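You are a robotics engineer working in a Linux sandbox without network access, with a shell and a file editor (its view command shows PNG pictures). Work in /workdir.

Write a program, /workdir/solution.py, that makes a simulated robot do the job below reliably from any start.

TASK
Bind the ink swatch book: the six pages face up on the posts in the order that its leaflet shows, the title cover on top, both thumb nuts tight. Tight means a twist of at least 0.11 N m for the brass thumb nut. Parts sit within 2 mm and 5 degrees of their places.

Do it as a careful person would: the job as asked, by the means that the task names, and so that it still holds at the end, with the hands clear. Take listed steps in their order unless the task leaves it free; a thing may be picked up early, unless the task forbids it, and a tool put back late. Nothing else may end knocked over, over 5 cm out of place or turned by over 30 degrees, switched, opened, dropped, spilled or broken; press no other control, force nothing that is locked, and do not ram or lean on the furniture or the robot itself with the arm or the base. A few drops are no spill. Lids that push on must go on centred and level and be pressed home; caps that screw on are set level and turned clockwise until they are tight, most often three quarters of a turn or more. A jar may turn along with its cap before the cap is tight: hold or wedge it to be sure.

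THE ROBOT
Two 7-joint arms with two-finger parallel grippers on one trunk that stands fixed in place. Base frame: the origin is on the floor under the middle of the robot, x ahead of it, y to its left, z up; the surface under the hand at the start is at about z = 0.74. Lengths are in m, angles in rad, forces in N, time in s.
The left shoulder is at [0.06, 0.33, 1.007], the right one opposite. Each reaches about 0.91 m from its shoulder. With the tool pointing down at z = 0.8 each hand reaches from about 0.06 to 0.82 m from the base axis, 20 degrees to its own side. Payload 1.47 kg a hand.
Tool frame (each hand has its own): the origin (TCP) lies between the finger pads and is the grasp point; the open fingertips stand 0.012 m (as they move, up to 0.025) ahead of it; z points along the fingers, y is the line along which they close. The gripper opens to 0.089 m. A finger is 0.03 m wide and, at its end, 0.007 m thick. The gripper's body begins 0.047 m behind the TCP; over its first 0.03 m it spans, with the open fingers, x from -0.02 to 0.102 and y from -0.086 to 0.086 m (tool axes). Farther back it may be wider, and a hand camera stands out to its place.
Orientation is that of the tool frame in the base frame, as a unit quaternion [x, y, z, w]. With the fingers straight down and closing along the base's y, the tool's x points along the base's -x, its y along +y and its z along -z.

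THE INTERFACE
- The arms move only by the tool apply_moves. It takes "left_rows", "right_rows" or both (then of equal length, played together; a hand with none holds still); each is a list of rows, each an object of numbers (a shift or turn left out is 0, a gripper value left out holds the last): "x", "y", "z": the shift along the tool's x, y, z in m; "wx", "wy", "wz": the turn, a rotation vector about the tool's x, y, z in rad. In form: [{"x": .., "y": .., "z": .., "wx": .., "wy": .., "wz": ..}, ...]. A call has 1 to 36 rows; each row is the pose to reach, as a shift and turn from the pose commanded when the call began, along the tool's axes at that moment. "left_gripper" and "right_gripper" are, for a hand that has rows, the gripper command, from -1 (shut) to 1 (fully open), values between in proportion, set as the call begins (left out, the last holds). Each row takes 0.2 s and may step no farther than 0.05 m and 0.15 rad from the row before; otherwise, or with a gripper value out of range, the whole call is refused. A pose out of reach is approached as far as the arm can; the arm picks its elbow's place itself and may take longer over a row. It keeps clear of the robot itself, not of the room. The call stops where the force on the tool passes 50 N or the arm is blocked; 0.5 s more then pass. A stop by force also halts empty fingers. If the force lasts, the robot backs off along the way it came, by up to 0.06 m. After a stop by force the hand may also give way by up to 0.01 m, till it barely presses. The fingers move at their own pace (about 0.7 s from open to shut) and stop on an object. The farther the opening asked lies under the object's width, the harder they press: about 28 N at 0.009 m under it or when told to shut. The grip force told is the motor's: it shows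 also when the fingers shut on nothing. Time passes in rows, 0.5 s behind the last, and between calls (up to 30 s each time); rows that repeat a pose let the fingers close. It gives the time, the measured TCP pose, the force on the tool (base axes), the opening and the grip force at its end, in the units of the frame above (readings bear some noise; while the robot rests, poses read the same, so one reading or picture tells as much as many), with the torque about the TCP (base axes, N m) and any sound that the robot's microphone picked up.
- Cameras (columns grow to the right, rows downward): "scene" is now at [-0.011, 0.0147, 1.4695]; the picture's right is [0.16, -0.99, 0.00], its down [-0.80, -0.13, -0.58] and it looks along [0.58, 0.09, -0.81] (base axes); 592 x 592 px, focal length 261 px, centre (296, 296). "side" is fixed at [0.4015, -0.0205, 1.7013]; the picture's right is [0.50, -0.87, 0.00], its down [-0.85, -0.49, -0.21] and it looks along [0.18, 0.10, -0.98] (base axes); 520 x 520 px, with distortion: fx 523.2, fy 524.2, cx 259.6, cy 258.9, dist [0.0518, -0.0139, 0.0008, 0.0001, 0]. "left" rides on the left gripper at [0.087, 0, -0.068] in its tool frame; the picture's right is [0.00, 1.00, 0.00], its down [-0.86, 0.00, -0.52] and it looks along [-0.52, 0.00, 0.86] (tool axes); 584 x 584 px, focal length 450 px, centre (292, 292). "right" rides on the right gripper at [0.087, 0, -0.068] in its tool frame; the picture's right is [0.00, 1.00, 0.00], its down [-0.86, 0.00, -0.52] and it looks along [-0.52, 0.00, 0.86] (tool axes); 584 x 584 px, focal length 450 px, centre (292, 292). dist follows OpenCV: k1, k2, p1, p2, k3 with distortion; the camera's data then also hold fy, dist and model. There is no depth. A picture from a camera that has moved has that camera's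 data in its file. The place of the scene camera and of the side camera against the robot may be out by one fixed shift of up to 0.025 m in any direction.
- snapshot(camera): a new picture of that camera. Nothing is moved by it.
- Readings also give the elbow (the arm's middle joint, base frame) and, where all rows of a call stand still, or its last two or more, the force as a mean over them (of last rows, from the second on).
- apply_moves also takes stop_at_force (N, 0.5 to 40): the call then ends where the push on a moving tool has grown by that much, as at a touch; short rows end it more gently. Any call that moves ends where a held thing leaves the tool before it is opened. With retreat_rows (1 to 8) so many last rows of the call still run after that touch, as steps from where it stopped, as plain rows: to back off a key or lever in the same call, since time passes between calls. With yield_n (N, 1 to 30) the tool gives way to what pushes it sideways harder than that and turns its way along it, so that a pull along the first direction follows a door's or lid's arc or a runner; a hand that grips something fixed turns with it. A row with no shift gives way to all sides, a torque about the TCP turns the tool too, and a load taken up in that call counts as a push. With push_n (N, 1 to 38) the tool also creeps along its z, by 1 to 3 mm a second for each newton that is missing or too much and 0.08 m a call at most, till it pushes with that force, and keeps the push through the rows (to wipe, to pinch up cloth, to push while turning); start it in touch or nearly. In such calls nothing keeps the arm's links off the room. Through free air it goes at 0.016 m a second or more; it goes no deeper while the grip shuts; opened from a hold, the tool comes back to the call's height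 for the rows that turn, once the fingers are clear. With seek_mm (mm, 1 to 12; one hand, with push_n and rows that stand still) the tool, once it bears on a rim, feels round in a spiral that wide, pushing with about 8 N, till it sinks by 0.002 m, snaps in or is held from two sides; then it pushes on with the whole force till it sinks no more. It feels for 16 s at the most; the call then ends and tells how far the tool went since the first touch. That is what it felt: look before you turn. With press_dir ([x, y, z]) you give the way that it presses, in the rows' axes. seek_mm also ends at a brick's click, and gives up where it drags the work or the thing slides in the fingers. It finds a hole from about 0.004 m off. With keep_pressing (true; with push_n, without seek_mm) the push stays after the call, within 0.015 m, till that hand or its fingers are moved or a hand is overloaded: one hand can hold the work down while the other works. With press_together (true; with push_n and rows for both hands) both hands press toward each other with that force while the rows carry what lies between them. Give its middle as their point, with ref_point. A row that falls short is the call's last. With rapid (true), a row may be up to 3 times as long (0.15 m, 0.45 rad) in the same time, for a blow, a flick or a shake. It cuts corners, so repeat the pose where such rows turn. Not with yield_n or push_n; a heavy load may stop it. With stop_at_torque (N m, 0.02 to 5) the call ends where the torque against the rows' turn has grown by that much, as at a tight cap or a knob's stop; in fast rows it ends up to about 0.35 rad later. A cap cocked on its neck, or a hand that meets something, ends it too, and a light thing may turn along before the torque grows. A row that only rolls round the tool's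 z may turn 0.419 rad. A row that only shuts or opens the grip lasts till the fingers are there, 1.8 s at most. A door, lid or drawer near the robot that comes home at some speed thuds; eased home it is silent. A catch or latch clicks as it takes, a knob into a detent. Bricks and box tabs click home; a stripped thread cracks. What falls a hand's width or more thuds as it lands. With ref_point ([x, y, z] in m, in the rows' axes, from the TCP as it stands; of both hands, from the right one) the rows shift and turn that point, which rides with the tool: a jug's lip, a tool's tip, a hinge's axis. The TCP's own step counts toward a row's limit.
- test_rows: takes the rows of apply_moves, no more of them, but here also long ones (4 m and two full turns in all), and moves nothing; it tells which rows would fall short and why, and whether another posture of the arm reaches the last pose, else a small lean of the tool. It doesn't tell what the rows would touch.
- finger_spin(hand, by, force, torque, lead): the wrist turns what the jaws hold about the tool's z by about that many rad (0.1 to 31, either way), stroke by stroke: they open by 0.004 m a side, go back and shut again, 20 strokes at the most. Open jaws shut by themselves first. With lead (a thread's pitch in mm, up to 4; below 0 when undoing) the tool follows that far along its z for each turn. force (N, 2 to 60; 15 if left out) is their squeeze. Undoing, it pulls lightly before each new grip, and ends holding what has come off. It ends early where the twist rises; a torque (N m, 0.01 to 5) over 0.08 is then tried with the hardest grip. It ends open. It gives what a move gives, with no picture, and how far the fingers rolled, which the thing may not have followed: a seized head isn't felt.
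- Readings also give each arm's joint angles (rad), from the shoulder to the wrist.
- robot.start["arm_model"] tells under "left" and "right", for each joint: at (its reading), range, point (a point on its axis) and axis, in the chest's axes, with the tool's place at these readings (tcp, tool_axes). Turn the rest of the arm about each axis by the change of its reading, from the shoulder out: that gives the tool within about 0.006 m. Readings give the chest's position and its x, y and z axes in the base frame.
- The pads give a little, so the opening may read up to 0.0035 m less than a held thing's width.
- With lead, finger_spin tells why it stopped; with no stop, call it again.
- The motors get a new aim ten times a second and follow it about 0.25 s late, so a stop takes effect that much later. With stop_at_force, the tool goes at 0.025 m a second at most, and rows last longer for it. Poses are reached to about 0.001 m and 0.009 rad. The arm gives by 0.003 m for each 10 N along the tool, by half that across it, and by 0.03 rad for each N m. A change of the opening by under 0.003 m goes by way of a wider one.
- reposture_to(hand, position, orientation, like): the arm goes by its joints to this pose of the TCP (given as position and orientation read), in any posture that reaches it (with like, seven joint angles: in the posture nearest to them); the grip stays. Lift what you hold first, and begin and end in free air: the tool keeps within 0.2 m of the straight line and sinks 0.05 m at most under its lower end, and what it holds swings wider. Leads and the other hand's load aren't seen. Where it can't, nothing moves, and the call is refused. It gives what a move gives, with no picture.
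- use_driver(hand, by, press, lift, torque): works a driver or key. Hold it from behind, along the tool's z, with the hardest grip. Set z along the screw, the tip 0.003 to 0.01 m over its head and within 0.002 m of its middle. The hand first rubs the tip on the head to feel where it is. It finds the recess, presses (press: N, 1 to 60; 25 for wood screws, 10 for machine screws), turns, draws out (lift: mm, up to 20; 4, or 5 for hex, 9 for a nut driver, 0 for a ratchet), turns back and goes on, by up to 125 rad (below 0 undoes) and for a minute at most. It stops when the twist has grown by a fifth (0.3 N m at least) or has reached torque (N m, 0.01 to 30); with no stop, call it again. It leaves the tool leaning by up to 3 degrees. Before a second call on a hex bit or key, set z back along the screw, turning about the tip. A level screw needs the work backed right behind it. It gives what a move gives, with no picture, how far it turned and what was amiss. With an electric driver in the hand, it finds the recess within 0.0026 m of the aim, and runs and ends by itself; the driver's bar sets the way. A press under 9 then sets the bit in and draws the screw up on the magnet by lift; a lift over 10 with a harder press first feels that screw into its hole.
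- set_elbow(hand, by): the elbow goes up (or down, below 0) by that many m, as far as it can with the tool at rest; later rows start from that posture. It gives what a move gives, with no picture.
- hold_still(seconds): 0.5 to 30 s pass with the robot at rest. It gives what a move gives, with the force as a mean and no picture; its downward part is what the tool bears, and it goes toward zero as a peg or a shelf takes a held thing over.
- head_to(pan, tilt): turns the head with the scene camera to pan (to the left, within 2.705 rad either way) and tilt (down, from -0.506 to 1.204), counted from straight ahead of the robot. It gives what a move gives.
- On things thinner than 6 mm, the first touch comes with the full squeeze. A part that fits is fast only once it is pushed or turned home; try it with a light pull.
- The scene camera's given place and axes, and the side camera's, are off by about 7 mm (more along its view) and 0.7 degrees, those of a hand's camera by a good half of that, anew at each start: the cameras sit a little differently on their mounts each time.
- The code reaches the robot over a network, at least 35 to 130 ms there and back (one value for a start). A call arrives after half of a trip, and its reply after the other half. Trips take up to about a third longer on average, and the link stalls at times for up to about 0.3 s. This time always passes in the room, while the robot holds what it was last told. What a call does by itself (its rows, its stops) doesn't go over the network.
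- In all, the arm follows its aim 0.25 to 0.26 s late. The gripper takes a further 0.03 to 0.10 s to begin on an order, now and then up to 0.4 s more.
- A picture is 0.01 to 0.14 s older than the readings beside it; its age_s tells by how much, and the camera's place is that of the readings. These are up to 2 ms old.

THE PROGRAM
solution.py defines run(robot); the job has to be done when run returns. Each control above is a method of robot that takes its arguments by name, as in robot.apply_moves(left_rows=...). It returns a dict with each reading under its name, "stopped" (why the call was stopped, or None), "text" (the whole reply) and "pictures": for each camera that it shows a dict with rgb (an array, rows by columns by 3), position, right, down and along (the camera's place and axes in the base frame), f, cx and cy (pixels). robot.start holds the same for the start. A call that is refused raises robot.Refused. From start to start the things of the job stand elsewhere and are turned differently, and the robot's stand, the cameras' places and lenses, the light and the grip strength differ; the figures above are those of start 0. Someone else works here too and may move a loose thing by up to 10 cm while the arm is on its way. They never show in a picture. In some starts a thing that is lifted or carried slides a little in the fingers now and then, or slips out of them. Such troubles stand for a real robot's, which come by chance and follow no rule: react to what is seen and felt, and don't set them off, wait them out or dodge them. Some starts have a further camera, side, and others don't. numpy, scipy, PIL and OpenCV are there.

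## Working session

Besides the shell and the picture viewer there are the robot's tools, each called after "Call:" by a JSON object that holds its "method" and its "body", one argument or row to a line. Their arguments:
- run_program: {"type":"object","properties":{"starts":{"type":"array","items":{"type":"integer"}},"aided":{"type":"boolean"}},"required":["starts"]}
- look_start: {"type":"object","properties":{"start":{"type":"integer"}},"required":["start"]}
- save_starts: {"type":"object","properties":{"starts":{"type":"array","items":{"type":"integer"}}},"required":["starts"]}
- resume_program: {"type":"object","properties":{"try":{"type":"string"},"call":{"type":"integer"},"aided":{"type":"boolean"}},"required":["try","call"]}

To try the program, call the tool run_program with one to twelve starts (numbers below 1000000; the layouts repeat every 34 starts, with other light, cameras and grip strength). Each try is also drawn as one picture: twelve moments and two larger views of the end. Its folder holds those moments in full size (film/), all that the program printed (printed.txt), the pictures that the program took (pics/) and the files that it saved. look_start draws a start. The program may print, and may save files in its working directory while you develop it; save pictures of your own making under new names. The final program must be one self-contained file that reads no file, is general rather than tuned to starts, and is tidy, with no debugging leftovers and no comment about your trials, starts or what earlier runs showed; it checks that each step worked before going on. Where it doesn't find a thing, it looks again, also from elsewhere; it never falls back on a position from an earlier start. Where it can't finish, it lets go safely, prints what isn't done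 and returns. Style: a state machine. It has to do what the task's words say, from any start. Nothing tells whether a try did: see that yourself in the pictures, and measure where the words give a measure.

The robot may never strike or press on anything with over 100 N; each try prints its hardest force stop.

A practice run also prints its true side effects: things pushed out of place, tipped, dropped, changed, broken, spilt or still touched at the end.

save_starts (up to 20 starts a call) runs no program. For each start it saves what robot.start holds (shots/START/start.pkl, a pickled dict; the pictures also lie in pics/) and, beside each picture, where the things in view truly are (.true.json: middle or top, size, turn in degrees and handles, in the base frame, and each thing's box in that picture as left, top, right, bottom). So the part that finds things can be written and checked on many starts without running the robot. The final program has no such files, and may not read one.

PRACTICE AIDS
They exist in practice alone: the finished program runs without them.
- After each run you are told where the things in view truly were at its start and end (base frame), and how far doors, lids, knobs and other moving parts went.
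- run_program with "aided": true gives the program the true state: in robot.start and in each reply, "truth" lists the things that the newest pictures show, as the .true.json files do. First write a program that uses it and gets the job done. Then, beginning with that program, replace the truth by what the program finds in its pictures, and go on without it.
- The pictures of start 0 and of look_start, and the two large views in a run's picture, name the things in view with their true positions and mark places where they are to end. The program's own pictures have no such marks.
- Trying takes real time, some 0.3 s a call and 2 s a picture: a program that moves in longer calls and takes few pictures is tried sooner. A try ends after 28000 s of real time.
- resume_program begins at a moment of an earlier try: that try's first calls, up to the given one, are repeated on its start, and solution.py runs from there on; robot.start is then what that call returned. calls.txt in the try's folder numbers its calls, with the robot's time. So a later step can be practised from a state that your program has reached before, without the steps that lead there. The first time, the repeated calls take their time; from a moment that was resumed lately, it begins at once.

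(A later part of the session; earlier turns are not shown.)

```bash
cd /workdir; cat src/e_nut.py; cat src/f_plan.py
```

```text
# ---------------------------------------------------------------- the nuts
LOOSE_NUT = (0.01, 0.01, 0.01, 0.5, 0.5, 0.5)


def sight_passes(eye, points, solid):
    """For lines of sight through points: whether each meets an upright cylinder, and whether before its point."""
    radius, low, high = solid
    run = points - eye
    rise = np.where(np.abs(run[:, 2]) < 1e-9, 1e-9, run[:, 2])
    enters, leaves = np.sort([(low - eye[2]) / rise, (high - eye[2]) / rise], axis=0)
    nearest = np.clip(-(run[:, :2] @ eye[:2]) / np.maximum(np.sum(run[:, :2] ** 2, axis=1), 1e-12), enters, leaves)
    return np.linalg.norm(eye[:2] + nearest[:, None] * run[:, :2], axis=1) < radius, nearest < 1


class Nut(Part):
    """A thumb nut. Its origin is the middle of the knurled disc, and z points away from the collar."""

    def __init__(self, pose, slack=LOOSE_NUT):
        super().__init__(pose, slack)

    @property
    def axis(self):
        return self.pose.R[:, 2]

    def edges(self, eye):
        end = NUT_DISC / 2 if eye[2] > 0 else -NUT_FOOT
        edges = ring_edges(UP * end, BORE_RADIUS, 24, DARKER, HOLE)
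        if abs(eye[2]) < 0.25 * np.linalg.norm(eye):
            edges = edges[:0]
        for solid, other in (NUT_SOLIDS, NUT_SOLIDS[::-1]):
            radius, low, high = solid
            own = wall_edges(UP * (low + 0.0007), high - low - 0.0014, radius, eye, BRASS, METAL)
            for z, face_shows in ((low, eye[2] < low), (high, eye[2] > high)):
                rim = ring_edges(UP * z, radius, round(4000 * radius), BRASS, METAL)
                wall_shows = rim.facing(eye)
                rim.inside = np.where(wall_shows & face_shows, DIFFERENT, BRASS)
                own += rim[wall_shows | face_shows]
            meets, before = sight_passes(eye, own.points, other)
            own.inside = np.where(meets, DIFFERENT, own.inside)
            if solid is NUT_SOLIDS[1]:
                before = np.full(len(meets), eye[2] > high)
            edges += own[~(meets & before)]
        return edges


def brass_spots(view, z):
    """Places at about the height z where a picture shows a brass thing of a nut's size, most likely first."""
    step, size = 0.001, (720, 720)
    plane = level(view.on_level(view.centre, z))
    brass, clear = view.flatten(view.brass, plane, size, step), view.flatten(view.clear, plane, size, step)
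    core = cv2.erode(cv2.medianBlur(brass, 5), np.ones((3, 3), np.uint8))
    spots = []
    smooth = blur(core, 3.5)
    for row, column in np.argwhere((smooth >= cv2.dilate(smooth, np.ones((21, 21), np.uint8))) & (smooth > 0.25) & (clear > 0)):
        around = sample(brass, np.array([column, row]) + 16 * ring(24)[:, :2])
        contrast = smooth[row, column] - np.percentile(around, 85)
        if contrast > 0.14:
            spots.append((contrast, plane.place([(column - 359.5) * step, (row - 359.5) * step, 0])))
    return [place for _, place in sorted(spots, key=lambda spot: -spot[0])]


def meeting_point(views, places):
    """The point nearest to each view's line of sight through its own place."""
    across = [np.eye(3) - np.outer(ray, ray) for ray in (unit(place - view.camera.p) for view, place in zip(views, places))]
    return np.linalg.solve(sum(across) + 0.01 * np.eye(3), sum(A @ place for A, place in zip(across, places)) + 0.01 * np.mean(places, axis=0))


def best_nut(poses, views, slack, anchor=None):
    """The best fit of a nut from several first guesses."""
    nuts = [Nut(anchor or pose, slack) for pose in poses]
    span = 0.003 * views[0].focal[0] / np.linalg.norm(poses[0].p - views[0].camera.p)
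    for nut, pose in zip(nuts, poses):
        nut.pose = pose
        fit([nut], views, (span, 0.6 * span, max(0.4 * span, 2)))
    nuts = sorted(nuts, key=lambda nut: -nut.support)[:5]
    for nut in nuts:
        fit([nut], views, (3, 2, 2))
    return max(nuts, key=lambda nut: nut.support)


def measure_nut(views, near):
    """The nut that several pictures show near a place, lying in any way, or None."""
    sightings = []
    for view in views:
        spots = [spot for spot in brass_spots(view, near[2]) if np.linalg.norm(spot - near) < 0.025]
        if spots:
            sightings.append((view, spots[0]))
    if len(sightings) < 2:
        return None
    views, places = zip(*sightings)
    middle = meeting_point(views, places)
    first = best_nut([Pose(middle, turn(UP * around * DEG) @ turn([0, tilt * DEG, 0]))
                      for tilt, count in ((0, 1), (35, 8), (80, 12), (130, 6), (180, 1))
                      for around in np.arange(count) * 360 / count], views, LOOSE_NUT)
    second = best_nut([first.pose @ Pose(UP * shift, turn([flip, 0, 0]) @ turn(lean))
                       for flip in (0, math.pi) for shift in (-0.002, 0, 0.002) for lean in [np.zeros(3), *0.2 * ring(4)]],
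                      views, LOOSE_NUT)
    nut = max(first, second, key=lambda nut: nut.support)
    return nut if nut.support > 0.55 else None


# ---------------------------------------------------------------- the scene
class Scene:
    """Where everything is, as far as it is known."""

    def __init__(self):
        self.cover = None
        self.board = None
        self.leaflet_foot = 0.0
        self.risers = []
        self.sheets = {}                   # the loose ones, by name
        self.bound = []                    # the names of those on the posts
        self.nuts = []                     # the loose ones
        self.on_post = [None, None]        # the nut that sits on each post

    def set_cover(self, cover):
        self.cover = cover
        self.board = level(cover.pose.place([0, BOARD_OFFSET, -COVER_SIZE[2]]), cover.pose.yaw)

    @property
    def stack(self):
        return sum(sheet_size(name)[2] for name in self.bound)

    @property
    def post_top(self):
        return self.cover.pose.p[2] + POST_HEIGHT

    def post(self, index):
        return self.cover.pose.place(HOLES[index] + UP * POST_HEIGHT)

    def seat(self, name):
        """Where this sheet belongs if it is the next one on the stack."""
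        return self.cover.pose.raised(self.stack + sheet_size(name)[2])

    def leaflet(self, lean):
        """A plane through the leaflet's foot, leaning back by that much: x to the right, y up along it."""
        return self.board @ Pose([0, self.leaflet_foot, -BOARD_SIZE[2]], turn([math.pi / 2 - lean, 0, 0]))

    def solids(self):
        """Everything that stands on the table: its owner, the middle of its top, its length and its width."""
        yield "board", self.board, BOARD_SIZE
        yield "leaflet", self.leaflet(LEAFLET_LEAN - 5 * DEG) @ Pose([0, 0.17, 0]), (1.0, 0.34)
        yield "nest", self.cover.pose, np.add(COVER_SIZE, 2 * NEST_WALL)
        yield "stack", self.cover.pose.raised(self.stack), sheet_size(self.bound[-1]) if self.bound else COVER_SIZE
        for riser in self.risers:
            yield "riser", riser, RISER_SIZE
        for sheet in self.sheets.values():
            yield sheet.name, sheet.pose, sheet.size
        for index, nut in enumerate(self.on_post):
            yield index, level(self.post(index)), (2 * POST_RADIUS,) * 2
            if nut:
                yield index, level(nut.pose.p + UP * NUT_DISC / 2), (2 * NUT_RADIUS,) * 2
        for nut in self.nuts:
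            yield nut, level(nut.pose.p + UP * NUT_RADIUS), (2.2 * NUT_RADIUS,) * 2

    def heights(self, points, without=None):
        """How far each point is above what lies under it."""
        heights = points[..., 2] - self.board.p[2] + BOARD_SIZE[2]
        for owner, top, size in self.solids():
            if owner != without:
                local = top.local(points)
                over = (np.abs(local[..., 0]) < size[0] / 2 + 0.001) & (np.abs(local[..., 1]) < size[1] / 2 + 0.001)
                heights = np.where(over, np.minimum(heights, local[..., 2]), heights)
        return heights

    def room(self, pose, openings, without=None):
        """How far a hand could sink from this pose before it meets something; its body keeps a margin."""
        fingers = np.vstack([finger_points(opening) for opening in openings])
        heights = self.heights(pose.place(np.vstack([fingers, BODY_POINTS])), without)
        return min(heights[:len(fingers)].min(), heights[len(fingers):].min() - 0.006)

    def effort(self, hand, pose):
        """How hard it is for the arm to take this pose: infinite if it can't, or if it would stick out past the work."""
        wrist = self.board.local(pose.p - hand.kinematics.wrist_back * pose.R[:, 2])
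        joints = hand.kinematics.solve(pose) if abs(wrist[0]) < BOARD_SIZE[0] / 2 + 0.14 else None
        if joints is None:
            return math.inf
        other = hand.other.parking
        if min(np.linalg.norm((point - other.p)[:2]) for point in (pose.p, self.board.place(wrist))) < 0.22:
            return math.inf
        return hand.kinematics.strain(joints)

    def free_spots(self, radius):
        """Level places with nothing else within the radius."""
        spots = self.board.place(grid(np.arange(-0.3, 0.301, 0.03), np.arange(-0.26, 0.1, 0.02), [0]))
        around = np.vstack([np.zeros(3), *(radius * part * ring(16) for part in (0.35, 0.7, 1))])
        heights = self.heights(spots[:, None] + around)
        flat = np.ptp(heights, axis=1) < 0.0005
        return spots[flat] - np.outer(heights[flat, 0], UP)


# ---------------------------------------------------------------- choosing grasps
GRIP_DEPTH = 0.0065                        # how far the fingertips reach below a sheet where there is room
FINGER_GAP = 0.0012                        # the least room left under the fingertips
NUT_OPENING = 2 * NUT_RADIUS + 0.010
Grasp = collections.namedtuple("Grasp", "hand pose width opening touch then")


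def cheapest(options, assess):
    """Of (cost, ...) options the result with the least cost in all; assess gives an option's further cost and result."""
    best, result = math.inf, None
    for cost, *option in sorted(options, key=lambda option: option[0]):
        if cost >= best:
            break
        further, outcome = assess(*option)
        if cost + further < best:
            best, result = cost + further, outcome
    return result


def pad_middle(pitch, height, opening):
    """The middle of the line in which a level plane, this high over the finger's lowest point, cuts its pad."""
    tip, x = tip_reach(opening), np.linspace(-FINGER_WIDTH / 2, FINGER_WIDTH / 2, 31)
    z = tip + (FINGER_WIDTH / 2 * abs(math.sin(pitch)) - x * math.sin(pitch) - height) / math.cos(pitch)
    return np.array([x[z <= tip].mean(), 0, z[z <= tip].mean()])


def threading_pose(scene, hand, name, grip, width):
    """The tool pose in which to let go of a sheet held as grip (its pose in the tool frame), and its cost."""
    best = math.inf, None
    for lean in (0, -4, 4, -8, 8):
        hinge = Pose(HOLES.mean(axis=0))
        pose = scene.seat(name) @ hinge @ Pose(np.zeros(3), turn([lean * DEG, 0, 0])) @ hinge.inverse() @ grip.inverse()
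        lift = max(0.0008 + 0.045 * abs(math.sin(lean * DEG)), FINGER_GAP - scene.room(pose, (width, width + 0.012)))
        if POST_HEIGHT - scene.stack - lift > 0.003:
            cost = scene.effort(hand, pose.raised(lift)) + 0.25 * abs(lean)
            best = min(best, (cost, pose.raised(lift)), key=lambda item: item[0])
        if best[0] < 1:
            break
    return best


def plan_sheet_grasp(scene, sheet, hands, failed=(), near=None):
    """A grasp across the sheet from which it can go onto the posts, or else at least be moved (then is None)."""
    pose = sheet.pose if sheet.pose.tilt > 2.5 * DEG else level(sheet.pose.p, sheet.pose.yaw)
    sag = abs(pose.R[2, 1])
    unrolled = swing(pose.R[:, 1], unit(np.cross(UP, pose.R[:, 0]))) @ pose.R
    frames = [pose] + [Pose(pose.p - UP * sag * sheet.size[1] / 2, unrolled)] * int(sag > 0.04)

    def assess(hand, frame, side, pitch, skew, shift, gap):
        R = downward(side + skew, pitch)
        if near and np.linalg.norm(turn_vector(near.R.T @ frame.R @ R)) > 0.1:
            return math.inf, None
        width = sheet.size[1] * (frame.R[:, 1] @ pose.R[:, 1])
        opening = width / math.cos(skew) + FINGER_WIDTH * abs(math.tan(skew)) + 2 * gap
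        middle = pad_middle(pitch, GRIP_DEPTH + sheet.size[2] / 2, width)
        tool = frame @ Pose(np.array([shift, 0, -sheet.size[2] / 2]) - R @ middle, R)
        room = scene.room(tool, (width, opening), sheet.name)
        depth = GRIP_DEPTH + min(0, room - FINGER_GAP)
        touch = depth < 0.0008
        if depth < -0.002:
            return math.inf, None
        tool = tool.raised(-room if touch else GRIP_DEPTH - depth)
        cost = scene.effort(hand, tool) + 1 - depth / GRIP_DEPTH + touch * (0.7 + 3 * abs(pitch))
        if cost == math.inf:
            return cost, None
        cost += sum(np.linalg.norm(tool.p - other.p) < 0.012 for other in failed)
        further, then = threading_pose(scene, hand, sheet.name, tool.inverse() @ pose, width)
        return cost + min(further, 4), Grasp(hand, tool, width, opening, touch, then)

    options = [(0.012 * abs(pitch) * (1 + (pitch > 0)) + 0.1 * abs(skew) + 14 * abs(shift) + 0.3 * (gap < 0.005),
                hand, frame, side, pitch * DEG, skew * DEG, shift, gap)
               for hand, frame, side, pitch, skew, shift, gap in itertools.product(
                   hands, frames, (0, math.pi), (0, -10, -20, -30, -40, 10, 20), (0, -8, 8, -16, 16, -22, 22),
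                   (0, -0.012, 0.012, -0.024, 0.024, -0.034, 0.034, -0.043, 0.043), (0.006, 0.003))]
    return cheapest(options, assess)


def nut_height(tilt):
    """How high the middle of a nut's disc is when it touches a level surface at this tilt."""
    down, out = math.cos(tilt), math.sin(tilt)
    return max(NUT_FOOT * down + NUT_SOLIDS[1][0] * out, NUT_DISC / 2 * abs(down) + NUT_RADIUS * out)


def nut_on_post_pose(scene, hand, index, grip):
    """The tool pose that has a nut held as grip upright on a post's tip, and its cost."""
    pitch = math.atan2(-grip.R[0, 2], -grip.R[2, 2])
    best = math.inf, None
    for yaw in np.arange(0, 360, 15) * DEG:
        R = downward(yaw, pitch)
        R = swing(R @ grip.R[:, 2], UP) @ R
        pose = Pose(scene.post(index) + UP * NUT_FOOT - R @ grip.p, R)
        if scene.room(pose.raised(-NUT_SLIDE), (2 * NUT_RADIUS, NUT_OPENING), index) > FINGER_GAP:
            cost = scene.effort(hand, pose) + 0.08 * np.linalg.norm(turn_vector(hand.pose.R.T @ R))
            best = min(best, (cost, pose), key=lambda item: item[0])
    return best


def nut_rest_pose(scene, hand, grip, pitch):
    """The tool pose of that pitch that sets a nut held as grip down on a free spot, and its cost."""
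    def assess(spot, R):
        pose = Pose(spot + UP * nut_height(slope(R @ grip.R[:, 2])) - R @ grip.p, R)
        lack = 0.0005 - scene.room(pose, (2 * NUT_RADIUS, NUT_OPENING))
        if lack > 0.002:
            return math.inf, None
        pose = pose.raised(max(lack, 0))
        cost = scene.effort(hand, pose)
        return cost, (cost, pose)

    easy = hand.kinematics.shoulder[:2] * [1, 0.5] + [0.46, 0]
    spots = sorted(scene.free_spots(0.04), key=lambda spot: np.linalg.norm(spot[:2] - easy))[:60:5]
    options = [(2 * np.linalg.norm(spot[:2] - easy), spot, downward(yaw * DEG, pitch))
               for spot in spots for yaw in range(0, 360, 30)]
    return cheapest(options, assess) or (math.inf, None)


def plan_nut_grasp(scene, nut, hands, index, failed=(), near=None):
    """A grasp on the rim. If the nut can't go onto the post from it, then is the pitch at which to set it down:
    near enough to upright to settle so, or else on its rim."""
    tilt = slope(nut.axis)
    axis = UP if tilt < 9 * DEG else -UP if tilt > 171 * DEG else nut.axis
    yaws = np.arange(0, 360, 15) * DEG if abs(axis[2]) == 1 else math.atan2(axis[1], axis[0]) + np.array([0, math.pi])
    tip = tip_reach(2 * NUT_RADIUS)
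    rests, posts = {}, {}

    def outcomes(held, x, depth):
        """The ways to go on with the nut's axis as held, by their costs: None for the post, or a pitch."""
        upright = math.atan2(-held[0], -held[2])

        def hang(pitch):
            return FINGER_WIDTH / 2 * abs(math.sin(pitch)) - x * math.sin(pitch) + depth * math.cos(pitch)
        if -50 * DEG < upright < 22 * DEG and hang(upright) < NUT_FOOT + 0.003:
            yield 0.5 * abs(upright), None
        for pitch in np.arange(-70, 31, 5) * DEG:
            left = slope(downward(0, pitch) @ held)
            if hang(pitch) < nut_height(left) - 0.0005:
                if left < 27 * DEG:
                    yield 2 + 0.5 * abs(pitch) + 2 * left, pitch
                elif tilt > 115 * DEG and 55 * DEG < left < 103 * DEG:
                    yield 2 + 0.5 * abs(pitch) + 3 * max(0, left - math.pi / 2), pitch

    def assess(hand, R, point, then):
        tool = Pose(nut.pose.p - R @ point, R)
        if scene.room(tool, (2 * NUT_RADIUS, NUT_OPENING), nut) < 0.0009:
            return math.inf, None
        cost = scene.effort(hand, tool) + 0.05 * np.linalg.norm(turn_vector(hand.pose.R.T @ R))
        if cost == math.inf:
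            return cost, None
        cost += 0.5 * sum(np.linalg.norm(turn_vector(other.R.T @ R)) < 0.4 for other in failed)
        grip = Pose(point, R.T @ upright_along(axis))
        key = hand, round(math.atan2(grip.R[0, 2], grip.R[2, 2]), 2) if then is None else then
        if then is None and key not in posts:
            posts[key] = nut_on_post_pose(scene, hand, index, grip)[0]
        if then is not None and key not in rests:
            rests[key] = nut_rest_pose(scene, hand, grip, then)[0]
        return cost + (posts if then is None else rests)[key], Grasp(hand, tool, 2 * NUT_RADIUS, NUT_OPENING, False, then)

    options, ways = [], {}
    for yaw, pitch in itertools.product(yaws, np.arange(-70, 31, 5) * DEG):
        R = downward(yaw, pitch)
        if near and np.linalg.norm(turn_vector(near.R.T @ R)) > 0.15:
            continue
        held = R.T @ axis
        key = round(math.atan2(held[0], held[2]), 2)
        if key not in ways:
            ways[key] = []
            for x, depth in itertools.product((0, -4, 4, -7, 7, -10, 10, -12, 12), (2, 3, 4, 5, 6, 8)):
                point = np.array([x / 1000, 0, tip - depth / 1000])
                line = point + np.outer(np.linspace(-0.005, 0.005, 11), held)
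                inset = np.minimum(FINGER_WIDTH / 2 - np.abs(line[:, 0]), tip - line[:, 2])
                hold = np.clip(inset / 0.002 + 0.5, 0, 1).mean()
                onward = sorted(outcomes(held, x / 1000, depth / 1000), key=lambda way: way[0])
                ways[key] += [(cost + 3 * (1 - hold) + 0.01 * abs(x) + 0.1 * max(0, 4 - depth), point, then)
                              for cost, then in onward[:2] if hold > 0.6]
        options += [(cost + 0.5 * abs(pitch), hand, R, point, then) for cost, point, then in ways[key] for hand in hands]
    return cheapest(options, assess)
```

```bash
cd /workdir; cat dev/off.py dev/t_plan.py dev/ex7.py dev/t_cal.py dev/t_nut.py dev/recs.py dev/mont.py; nproc; free -g
```

```text
import sys,glob,pickle,time,os
sys.path.insert(0,'/workdir/dev')
from data import *
for f in sorted(glob.glob('/workdir/src/[a-z]_*.py')): exec(compile(open(f).read(),f,'exec'))
np.set_printoptions(precision=2,suppress=True,linewidth=220)
class FakeHand:
    def __init__(s,name):
        s.name=name; s.mount_error=Pose(np.zeros(3)); s.frame_error=np.zeros(3); s.white_balance=np.ones(3,np.float32); s.opening=0.089
def dataset(d):
    recs=load(d); H={n:FakeHand(n) for n in HANDS}; th={}
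    for r in recs:
        H[r['hand']].opening=r['opening']; r['view']=View(r['pic'],H[r['hand']])
        for t in r['truth']: th[(t['name'],tuple(t['centre']))]=t
    return recs,H,list(th.values())
def true_sheets(th):
    out=[]
    for t in th:
        if 'swatch page' in t['name']: out.append(Sheet(t['name'].split()[0],level([*t['centre'][:2],0.7624],t['yaw']*DEG)))
        if 'title' in t['name']: out.append(Sheet('title',level([*t['centre'][:2],0.763],t['yaw']*DEG)))
    return out
def draw(view,parts,scale=2,found=True,crop=None,reach=2):
    im=cv2.resize(np.clip(view.rgb[...,::-1],0,255).astype(np.uint8),None,fx=scale,fy=scale,interpolation=cv2.INTER_CUBIC)
    allp=[]
    for p in parts:
        m=Match(p,view,reach)
        if not len(m.points): continue
        r=m.linearise()[0]; px=view.pixels(p.pose.place(m.points)); allp.append(px)
        for q,rr,w in zip(px,r,m.weight):
            cv2.circle(im,tuple(((q+0.5)*scale-0.5).round().astype(int).tolist()),1 if scale>2 else 0,(0,255,0) if abs(rr)<1 and w>0.3 else (0,0,255),-1)
    if crop and allp:
        c=(np.vstack(allp).mean(0)*scale).astype(int); im=cv2.getRectSubPix(im,(crop,crop),(float(c[0]),float(c[1])))
    return im
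def calibrated(d):
    recs,H,th=dataset(d); f='/workdir/dev/cache_'+os.path.basename(d)+'.pkl'
    C=np.array([t for t in th if 'board' in t['name']][0]['centre'])-[0.035,0,0]
    if os.path.exists(f):
        for n,(p,R,e) in pickle.load(open(f,'rb')).items(): H[n].mount_error=Pose(p,R); H[n].frame_error=e
        return recs,H,th,C
    for n,h in H.items():
        sheets=[s for s in true_sheets(th) if s.name!='title' and (s.pose.p[1]>C[1])==(n=='left')]
        for s in sheets: s.slack=np.array([0.02,0.02,0.02,0.01,0.01,0.3])
        fit(sheets,[r['view'] for r in recs if r['hand']==n and r['tag']=='cal'],(20,14,10,6,4,3,2,2),h)
        fit(sheets,[r['view'] for r in recs if r['hand']==n and r['tag']!='leaflet'],(14,10,6,4,3,2,2),h)
        h.frame_error=-np.mean([s.pose.p-s.anchor.p for s in sheets],0)
    pickle.dump({n:(h.mount_error.p,h.mount_error.R,h.frame_error) for n,h in H.items()},open(f,'wb'))
    return recs,H,th,C
from off import *
import json
def truth_of(n):
    th={}
    for f in glob.glob(f'/workdir/shots/{n}/pics/*.true.json'):
        for t in json.load(open(f))['things']: th[(t['name'],tuple(t['centre']))]=t
    return list(th.values())
def make(n):
    class R: start=pickle.load(open(f'/workdir/shots/{n}/start.pkl','rb'))
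    rig=Rig(R); th=truth_of(n); sc=Scene()
    S=true_sheets(th); g=[s for s in S if s.name=='title'][0].pose.p-[0.11,0.08,0]
    sc.set_cover(PostCover(level([g[0],g[1],0.755],-math.pi/2),ON_A_LEVEL)); sc.leaflet_foot=0.125+0.03
    sc.sheets={s.name:s for s in S}; sc.risers=[level([*s.pose.p[:2],0.76],s.pose.yaw) for s in S]
    for t in th:
        if 'nut' in t['name']:
            R_=turn([0,(-1 if t['centre'][0]<g[0] else 1)*t['tilt']*DEG,0]); c=np.array(t['centre']); z=(0.752 if c[2]>0.755 else 0.74)+nut_height(t['tilt']*DEG)
            sc.nuts.append(Nut(Pose([*(c+R_[:,2]*0.0015)[:2],z],R_)))
    for h in rig.hands: h.pictured=h.parking
    return rig,sc
def desc(P):
    if P is None: return 'None'
    y=math.atan2(-P.R[0,1],P.R[1,1]); return f"y{y/DEG:.0f} p{-math.asin(P.R[2,0])/DEG:.0f}"+(f" r{math.asin(P.R[2,1])/DEG:.0f}" if abs(P.R[2,1])>0.01 else '')
if __name__=='__main__':
  for n in map(int,sys.argv[1:]):
    rig,sc=make(n); out=[]; t0=time.time()
    for name in ('black','purple','blue','teal','green','red','title'):
        if name not in sc.sheets: out.append('?'); sc.bound.append(name); continue
        g=plan_sheet_grasp(sc,sc.sheets[name],rig.hands)
        out.append(f"{name[:3]}:"+('NONE' if g is None else f"{g.hand.name[0]} {desc(g.pose)} s{sc.sheets[name].pose.local(g.pose.place([0,0,0.018]))[0]*1e3:.0f}>{desc(g.then)}"))
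        del sc.sheets[name]; sc.bound.append(name)
    print(n,sc.cover.pose.p[:2],' | '.join(out),'%.1fs'%(time.time()-t0))
    for i,nut in enumerate(list(sc.nuts)):
        for k in range(4):
            t0=time.time(); g=plan_nut_grasp(sc,nut,rig.hands,i)
            if g is None: print('      nut',nut.pose.p,slope(nut.axis)/DEG,'NONE'); break
            sc.nuts.remove(nut); grip=g.pose.inverse()@nut.pose
            P=nut_on_post_pose(sc,g.hand,i,grip) if g.then is None else nut_rest_pose(sc,g.hand,grip,g.then)
            left=slope((P[1]@grip).R[:,2])
            if g.then is not None or slope(nut.axis)>0.01 or desc(g.pose)[-2:] not in ('p0','-0'): print('      nut',nut.pose.p*1e3,'t%.0f'%(slope(nut.axis)/DEG),g.hand.name[0],desc(g.pose),grip.p*1e3,'post' if g.then is None else 'rest',desc(P[1]),P[1].p,'cost %.2f left %.0f'%(P[0],left/DEG),'%.1fs'%(time.time()-t0))
            if g.then is None: break
            q=P[1]@grip; tl=0 if left<0.8 else math.pi/2; z=q.p[2]-sc.heights(q.p)+nut_height(tl)
            nut=Nut(Pose([*q.p[:2],z],turn(UP*math.atan2(q.R[1,2],q.R[0,2]))@turn([0,tl,0]))); sc.nuts.append(nut)
import pickle,time
def aim(target,dist,R):
    cam=np.array(target)-dist*(R@CAMERA_AXES[:,2]); return Pose(cam-R@CAMERA_PLACE,R)
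def run(robot):
    rig=Rig(robot); L,Rh=rig.hands; recs=[]
    def snap(h,tag):
        r=robot.snapshot(camera=h.name); p=dict(r['pictures'][h.name])
        recs.append(dict(tag=tag,hand=h.name,pic=p,opening=h.opening,truth=r.get('truth'),pos=h.read('position'),q=h.read('joint angles'))); print(tag,h.name,rig.reading['time'],np.round(h.read('joint angles'),2))
    def best(h,target,dist,opts):
        out=[]
        for i,(y,p,r) in enumerate(opts):
            P=aim(target,dist,downward(y*DEG,p*DEG,r*DEG)); q=h.kinematics.solve(P)
            if q is not None: out.append((h.kinematics.strain(q)+0.1*i,i,P))
        return min(out)[2] if out else None
    side={L:1,Rh:-1}
    for h in rig.hands:
        h.reposture(aim([0.6,0.22*side[h],0.75],0.47,downward(math.pi,-CAMERA_TILT)))
    for h in rig.hands: snap(h,'over')
    th={}
    for r in recs:
        for t in r['truth']: th[(t['name'],tuple(t['centre']))]=t
    th=list(th.values()); C=np.array([t for t in th if 'post' in t['name']][0]['centre'])
    park={h:Pose([0.33,0.33*side[h],1.0],downward(math.pi)) for h in rig.hands}
    Rh.travel(park[Rh],1.0)
    L.travel(aim([C[0]+0.32,C[1],0.93],0.58,downward(30*DEG,15*DEG,30*DEG)),1.0); snap(L,'leaflet')
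    for h in rig.hands:
        T=np.array([C[0]-0.01,C[1]+0.2*side[h],0.762])
        for y,p in ((90,0),(90,-28),(180,-15),(270,0),(270,-28)):
            P=best(h,T,0.22,[(y,p,0),(y,p,15),(y,p,-15),(y,p-10,0)])
            if P: h.travel(P,0.85); snap(h,'cal')
        P=best(h,[C[0],C[1],0.755],0.2,[(y,p,r) for y in ((270,240) if h is L else (90,120)) for p in (0,15) for r in (0,15,-15)])
        if P: h.travel(P,0.85); snap(h,'nest')
        for t in th:
            if 'nut' in t['name'] and (t['centre'][1]>0)==(h is L):
                for y0 in (60,180,300):
                    P=best(h,t['centre'],0.17,[(y0+dy,p,r) for dy in (0,20,-20) for p,r in ((0,0),(0,15),(0,-15),(-15,0),(15,0),(-28,0)) if not(y0==180 and t['centre'][0]>C[0]+0.1 and p>-20)])
                    if P and not (y0==180 and t['centre'][0]>C[0]+0.14): h.travel(P,0.86); snap(h,'nut '+str(t['centre']))
        h.travel(park[h],0.9)
    pickle.dump(recs,open('recs.pkl','wb'))
from off import *
for d in SETS:
    recs,H,th=dataset(d)
    for n,h in H.items():
        views=[r['view'] for r in recs if r['hand']==n and r['tag']=='cal']
        C=np.array([t for t in th if 'board' in t['name']][0]['centre'])
        sheets=[s for s in true_sheets(th) if s.name!='title' and (s.pose.p[1]>C[1])==(n=='left')]
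        sheets.sort(key=lambda s:s.pose.p[1])
        for s in sheets: s.slack=np.array([0.02,0.02,0.02,0.01,0.01,0.3])
        t=time.time()
        m,gr=fit(sheets,views,(20,14,10,6,4,3,2,2),h)
        views=[r['view'] for r in recs if r['hand']==n and r['tag'] not in ('leaflet',)]
        m,gr=fit(sheets,views,(14,10,6,4,3,2,2),h)
        res=np.concatenate([mm.linearise()[0]+gr[mm.kind] for _,mm in m])
        print(d[-2:],n[0],'mount',h.mount_error.p*1e3,turn_vector(h.mount_error.R)/DEG,'med %.2f'%np.median(abs(res)),np.array([s.support for s in sheets]),' '.join(str(np.r_[(s.pose.p-s.anchor.p)*1e3,turn_vector(s.pose.R@s.anchor.R.T)[2]/DEG]) for s in sheets),'%.1fs'%(time.time()-t))
from off import *
ims=[]
for d in SETS:
    recs,H,th,C=calibrated(d)
    board=level([C[0]+0.035,C[1],0.752],-math.pi/2)
    nuts=[t for t in th if 'nut' in t['name']]
    ov=[r['view'] for r in recs if r['tag']=='over']; foot=leaflet_foot(ov,board)
    print(d[-2:],'foot',round(foot-0.125,3),[[round(min(np.linalg.norm(p[:2]-t['centre'][:2]) for t in nuts)*1e3) for p in brass_spots(v,0.755) if board.local(p)[1]<foot] for v in ov])
    for t in nuts:
        views=[r['view'] for r in recs if r['tag']=='nut '+str(t['centre'])]
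        t0=time.time(); n=measure_nut(views,np.array(t['centre'])+[0.003,-0.002,0.002])
        if n is None: print('   NONE',t['centre']); continue
        pairs=[]
        print('    ',t['centre'],t['tilt'],'->',(n.pose.p-n.axis*0.0015-t['centre'])*1e3,'tilt %.1f az %.0f sup %.2f'%(slope(n.axis)/DEG,math.atan2(n.axis[1],n.axis[0])/DEG,n.support),[p and (round(slope(p.axis)/DEG),round(float(p.support),2)) for p in pairs])
        ims+= [draw(v,[n],3,crop=200) for v in views]
mont(ims[:40],'m1.png',10); mont(ims[40:],'m2.png',10)
import sys,pickle,glob
sys.path.insert(0,'/workdir/dev')
from mont import mont
d=sys.argv[1]; recs=pickle.load(open(f'/workdir/runs/{d}/recs.pkl','rb'))
idx=[int(a) for a in sys.argv[4:]] or range(len(recs))
mont([recs[i]['pic']['rgb'][...,::-1].copy() for i in idx],'/workdir/dev/m1.png',int(sys.argv[2]),int(sys.argv[3]) or None,[f"{i} {recs[i]['hand']} {recs[i]['tag']}" for i in idx])
import sys, cv2, numpy as np
def mont(files, out, cols=3, size=None, labels=None):
    ims=[cv2.imread(f) if isinstance(f,str) else f for f in files]
    if size: ims=[cv2.resize(i,(size,int(size*i.shape[0]/i.shape[1])),interpolation=cv2.INTER_AREA) for i in ims]
    h=max(i.shape[0] for i in ims); w=max(i.shape[1] for i in ims)
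    rows=(len(ims)+cols-1)//cols
    M=np.zeros((rows*h,cols*w,3),np.uint8)
    for k,i in enumerate(ims):
        M[k//cols*h:k//cols*h+i.shape[0],k%cols*w:k%cols*w+i.shape[1]]=i
        lab=labels[k] if labels else (files[k][-28:] if isinstance(files[k],str) else str(k))
        cv2.putText(M,lab,(k%cols*w+3,k//cols*h+14),0,0.45,(0,255,255),1)
    cv2.imwrite(out,M)
if __name__=='__main__':
    mont(sys.argv[4:],sys.argv[1],int(sys.argv[2]),int(sys.argv[3]) or None)
2
               total        used        free      shared  buff/cache   available
Mem:               3           0           3           0           0           3
Swap:              0           0           0
```

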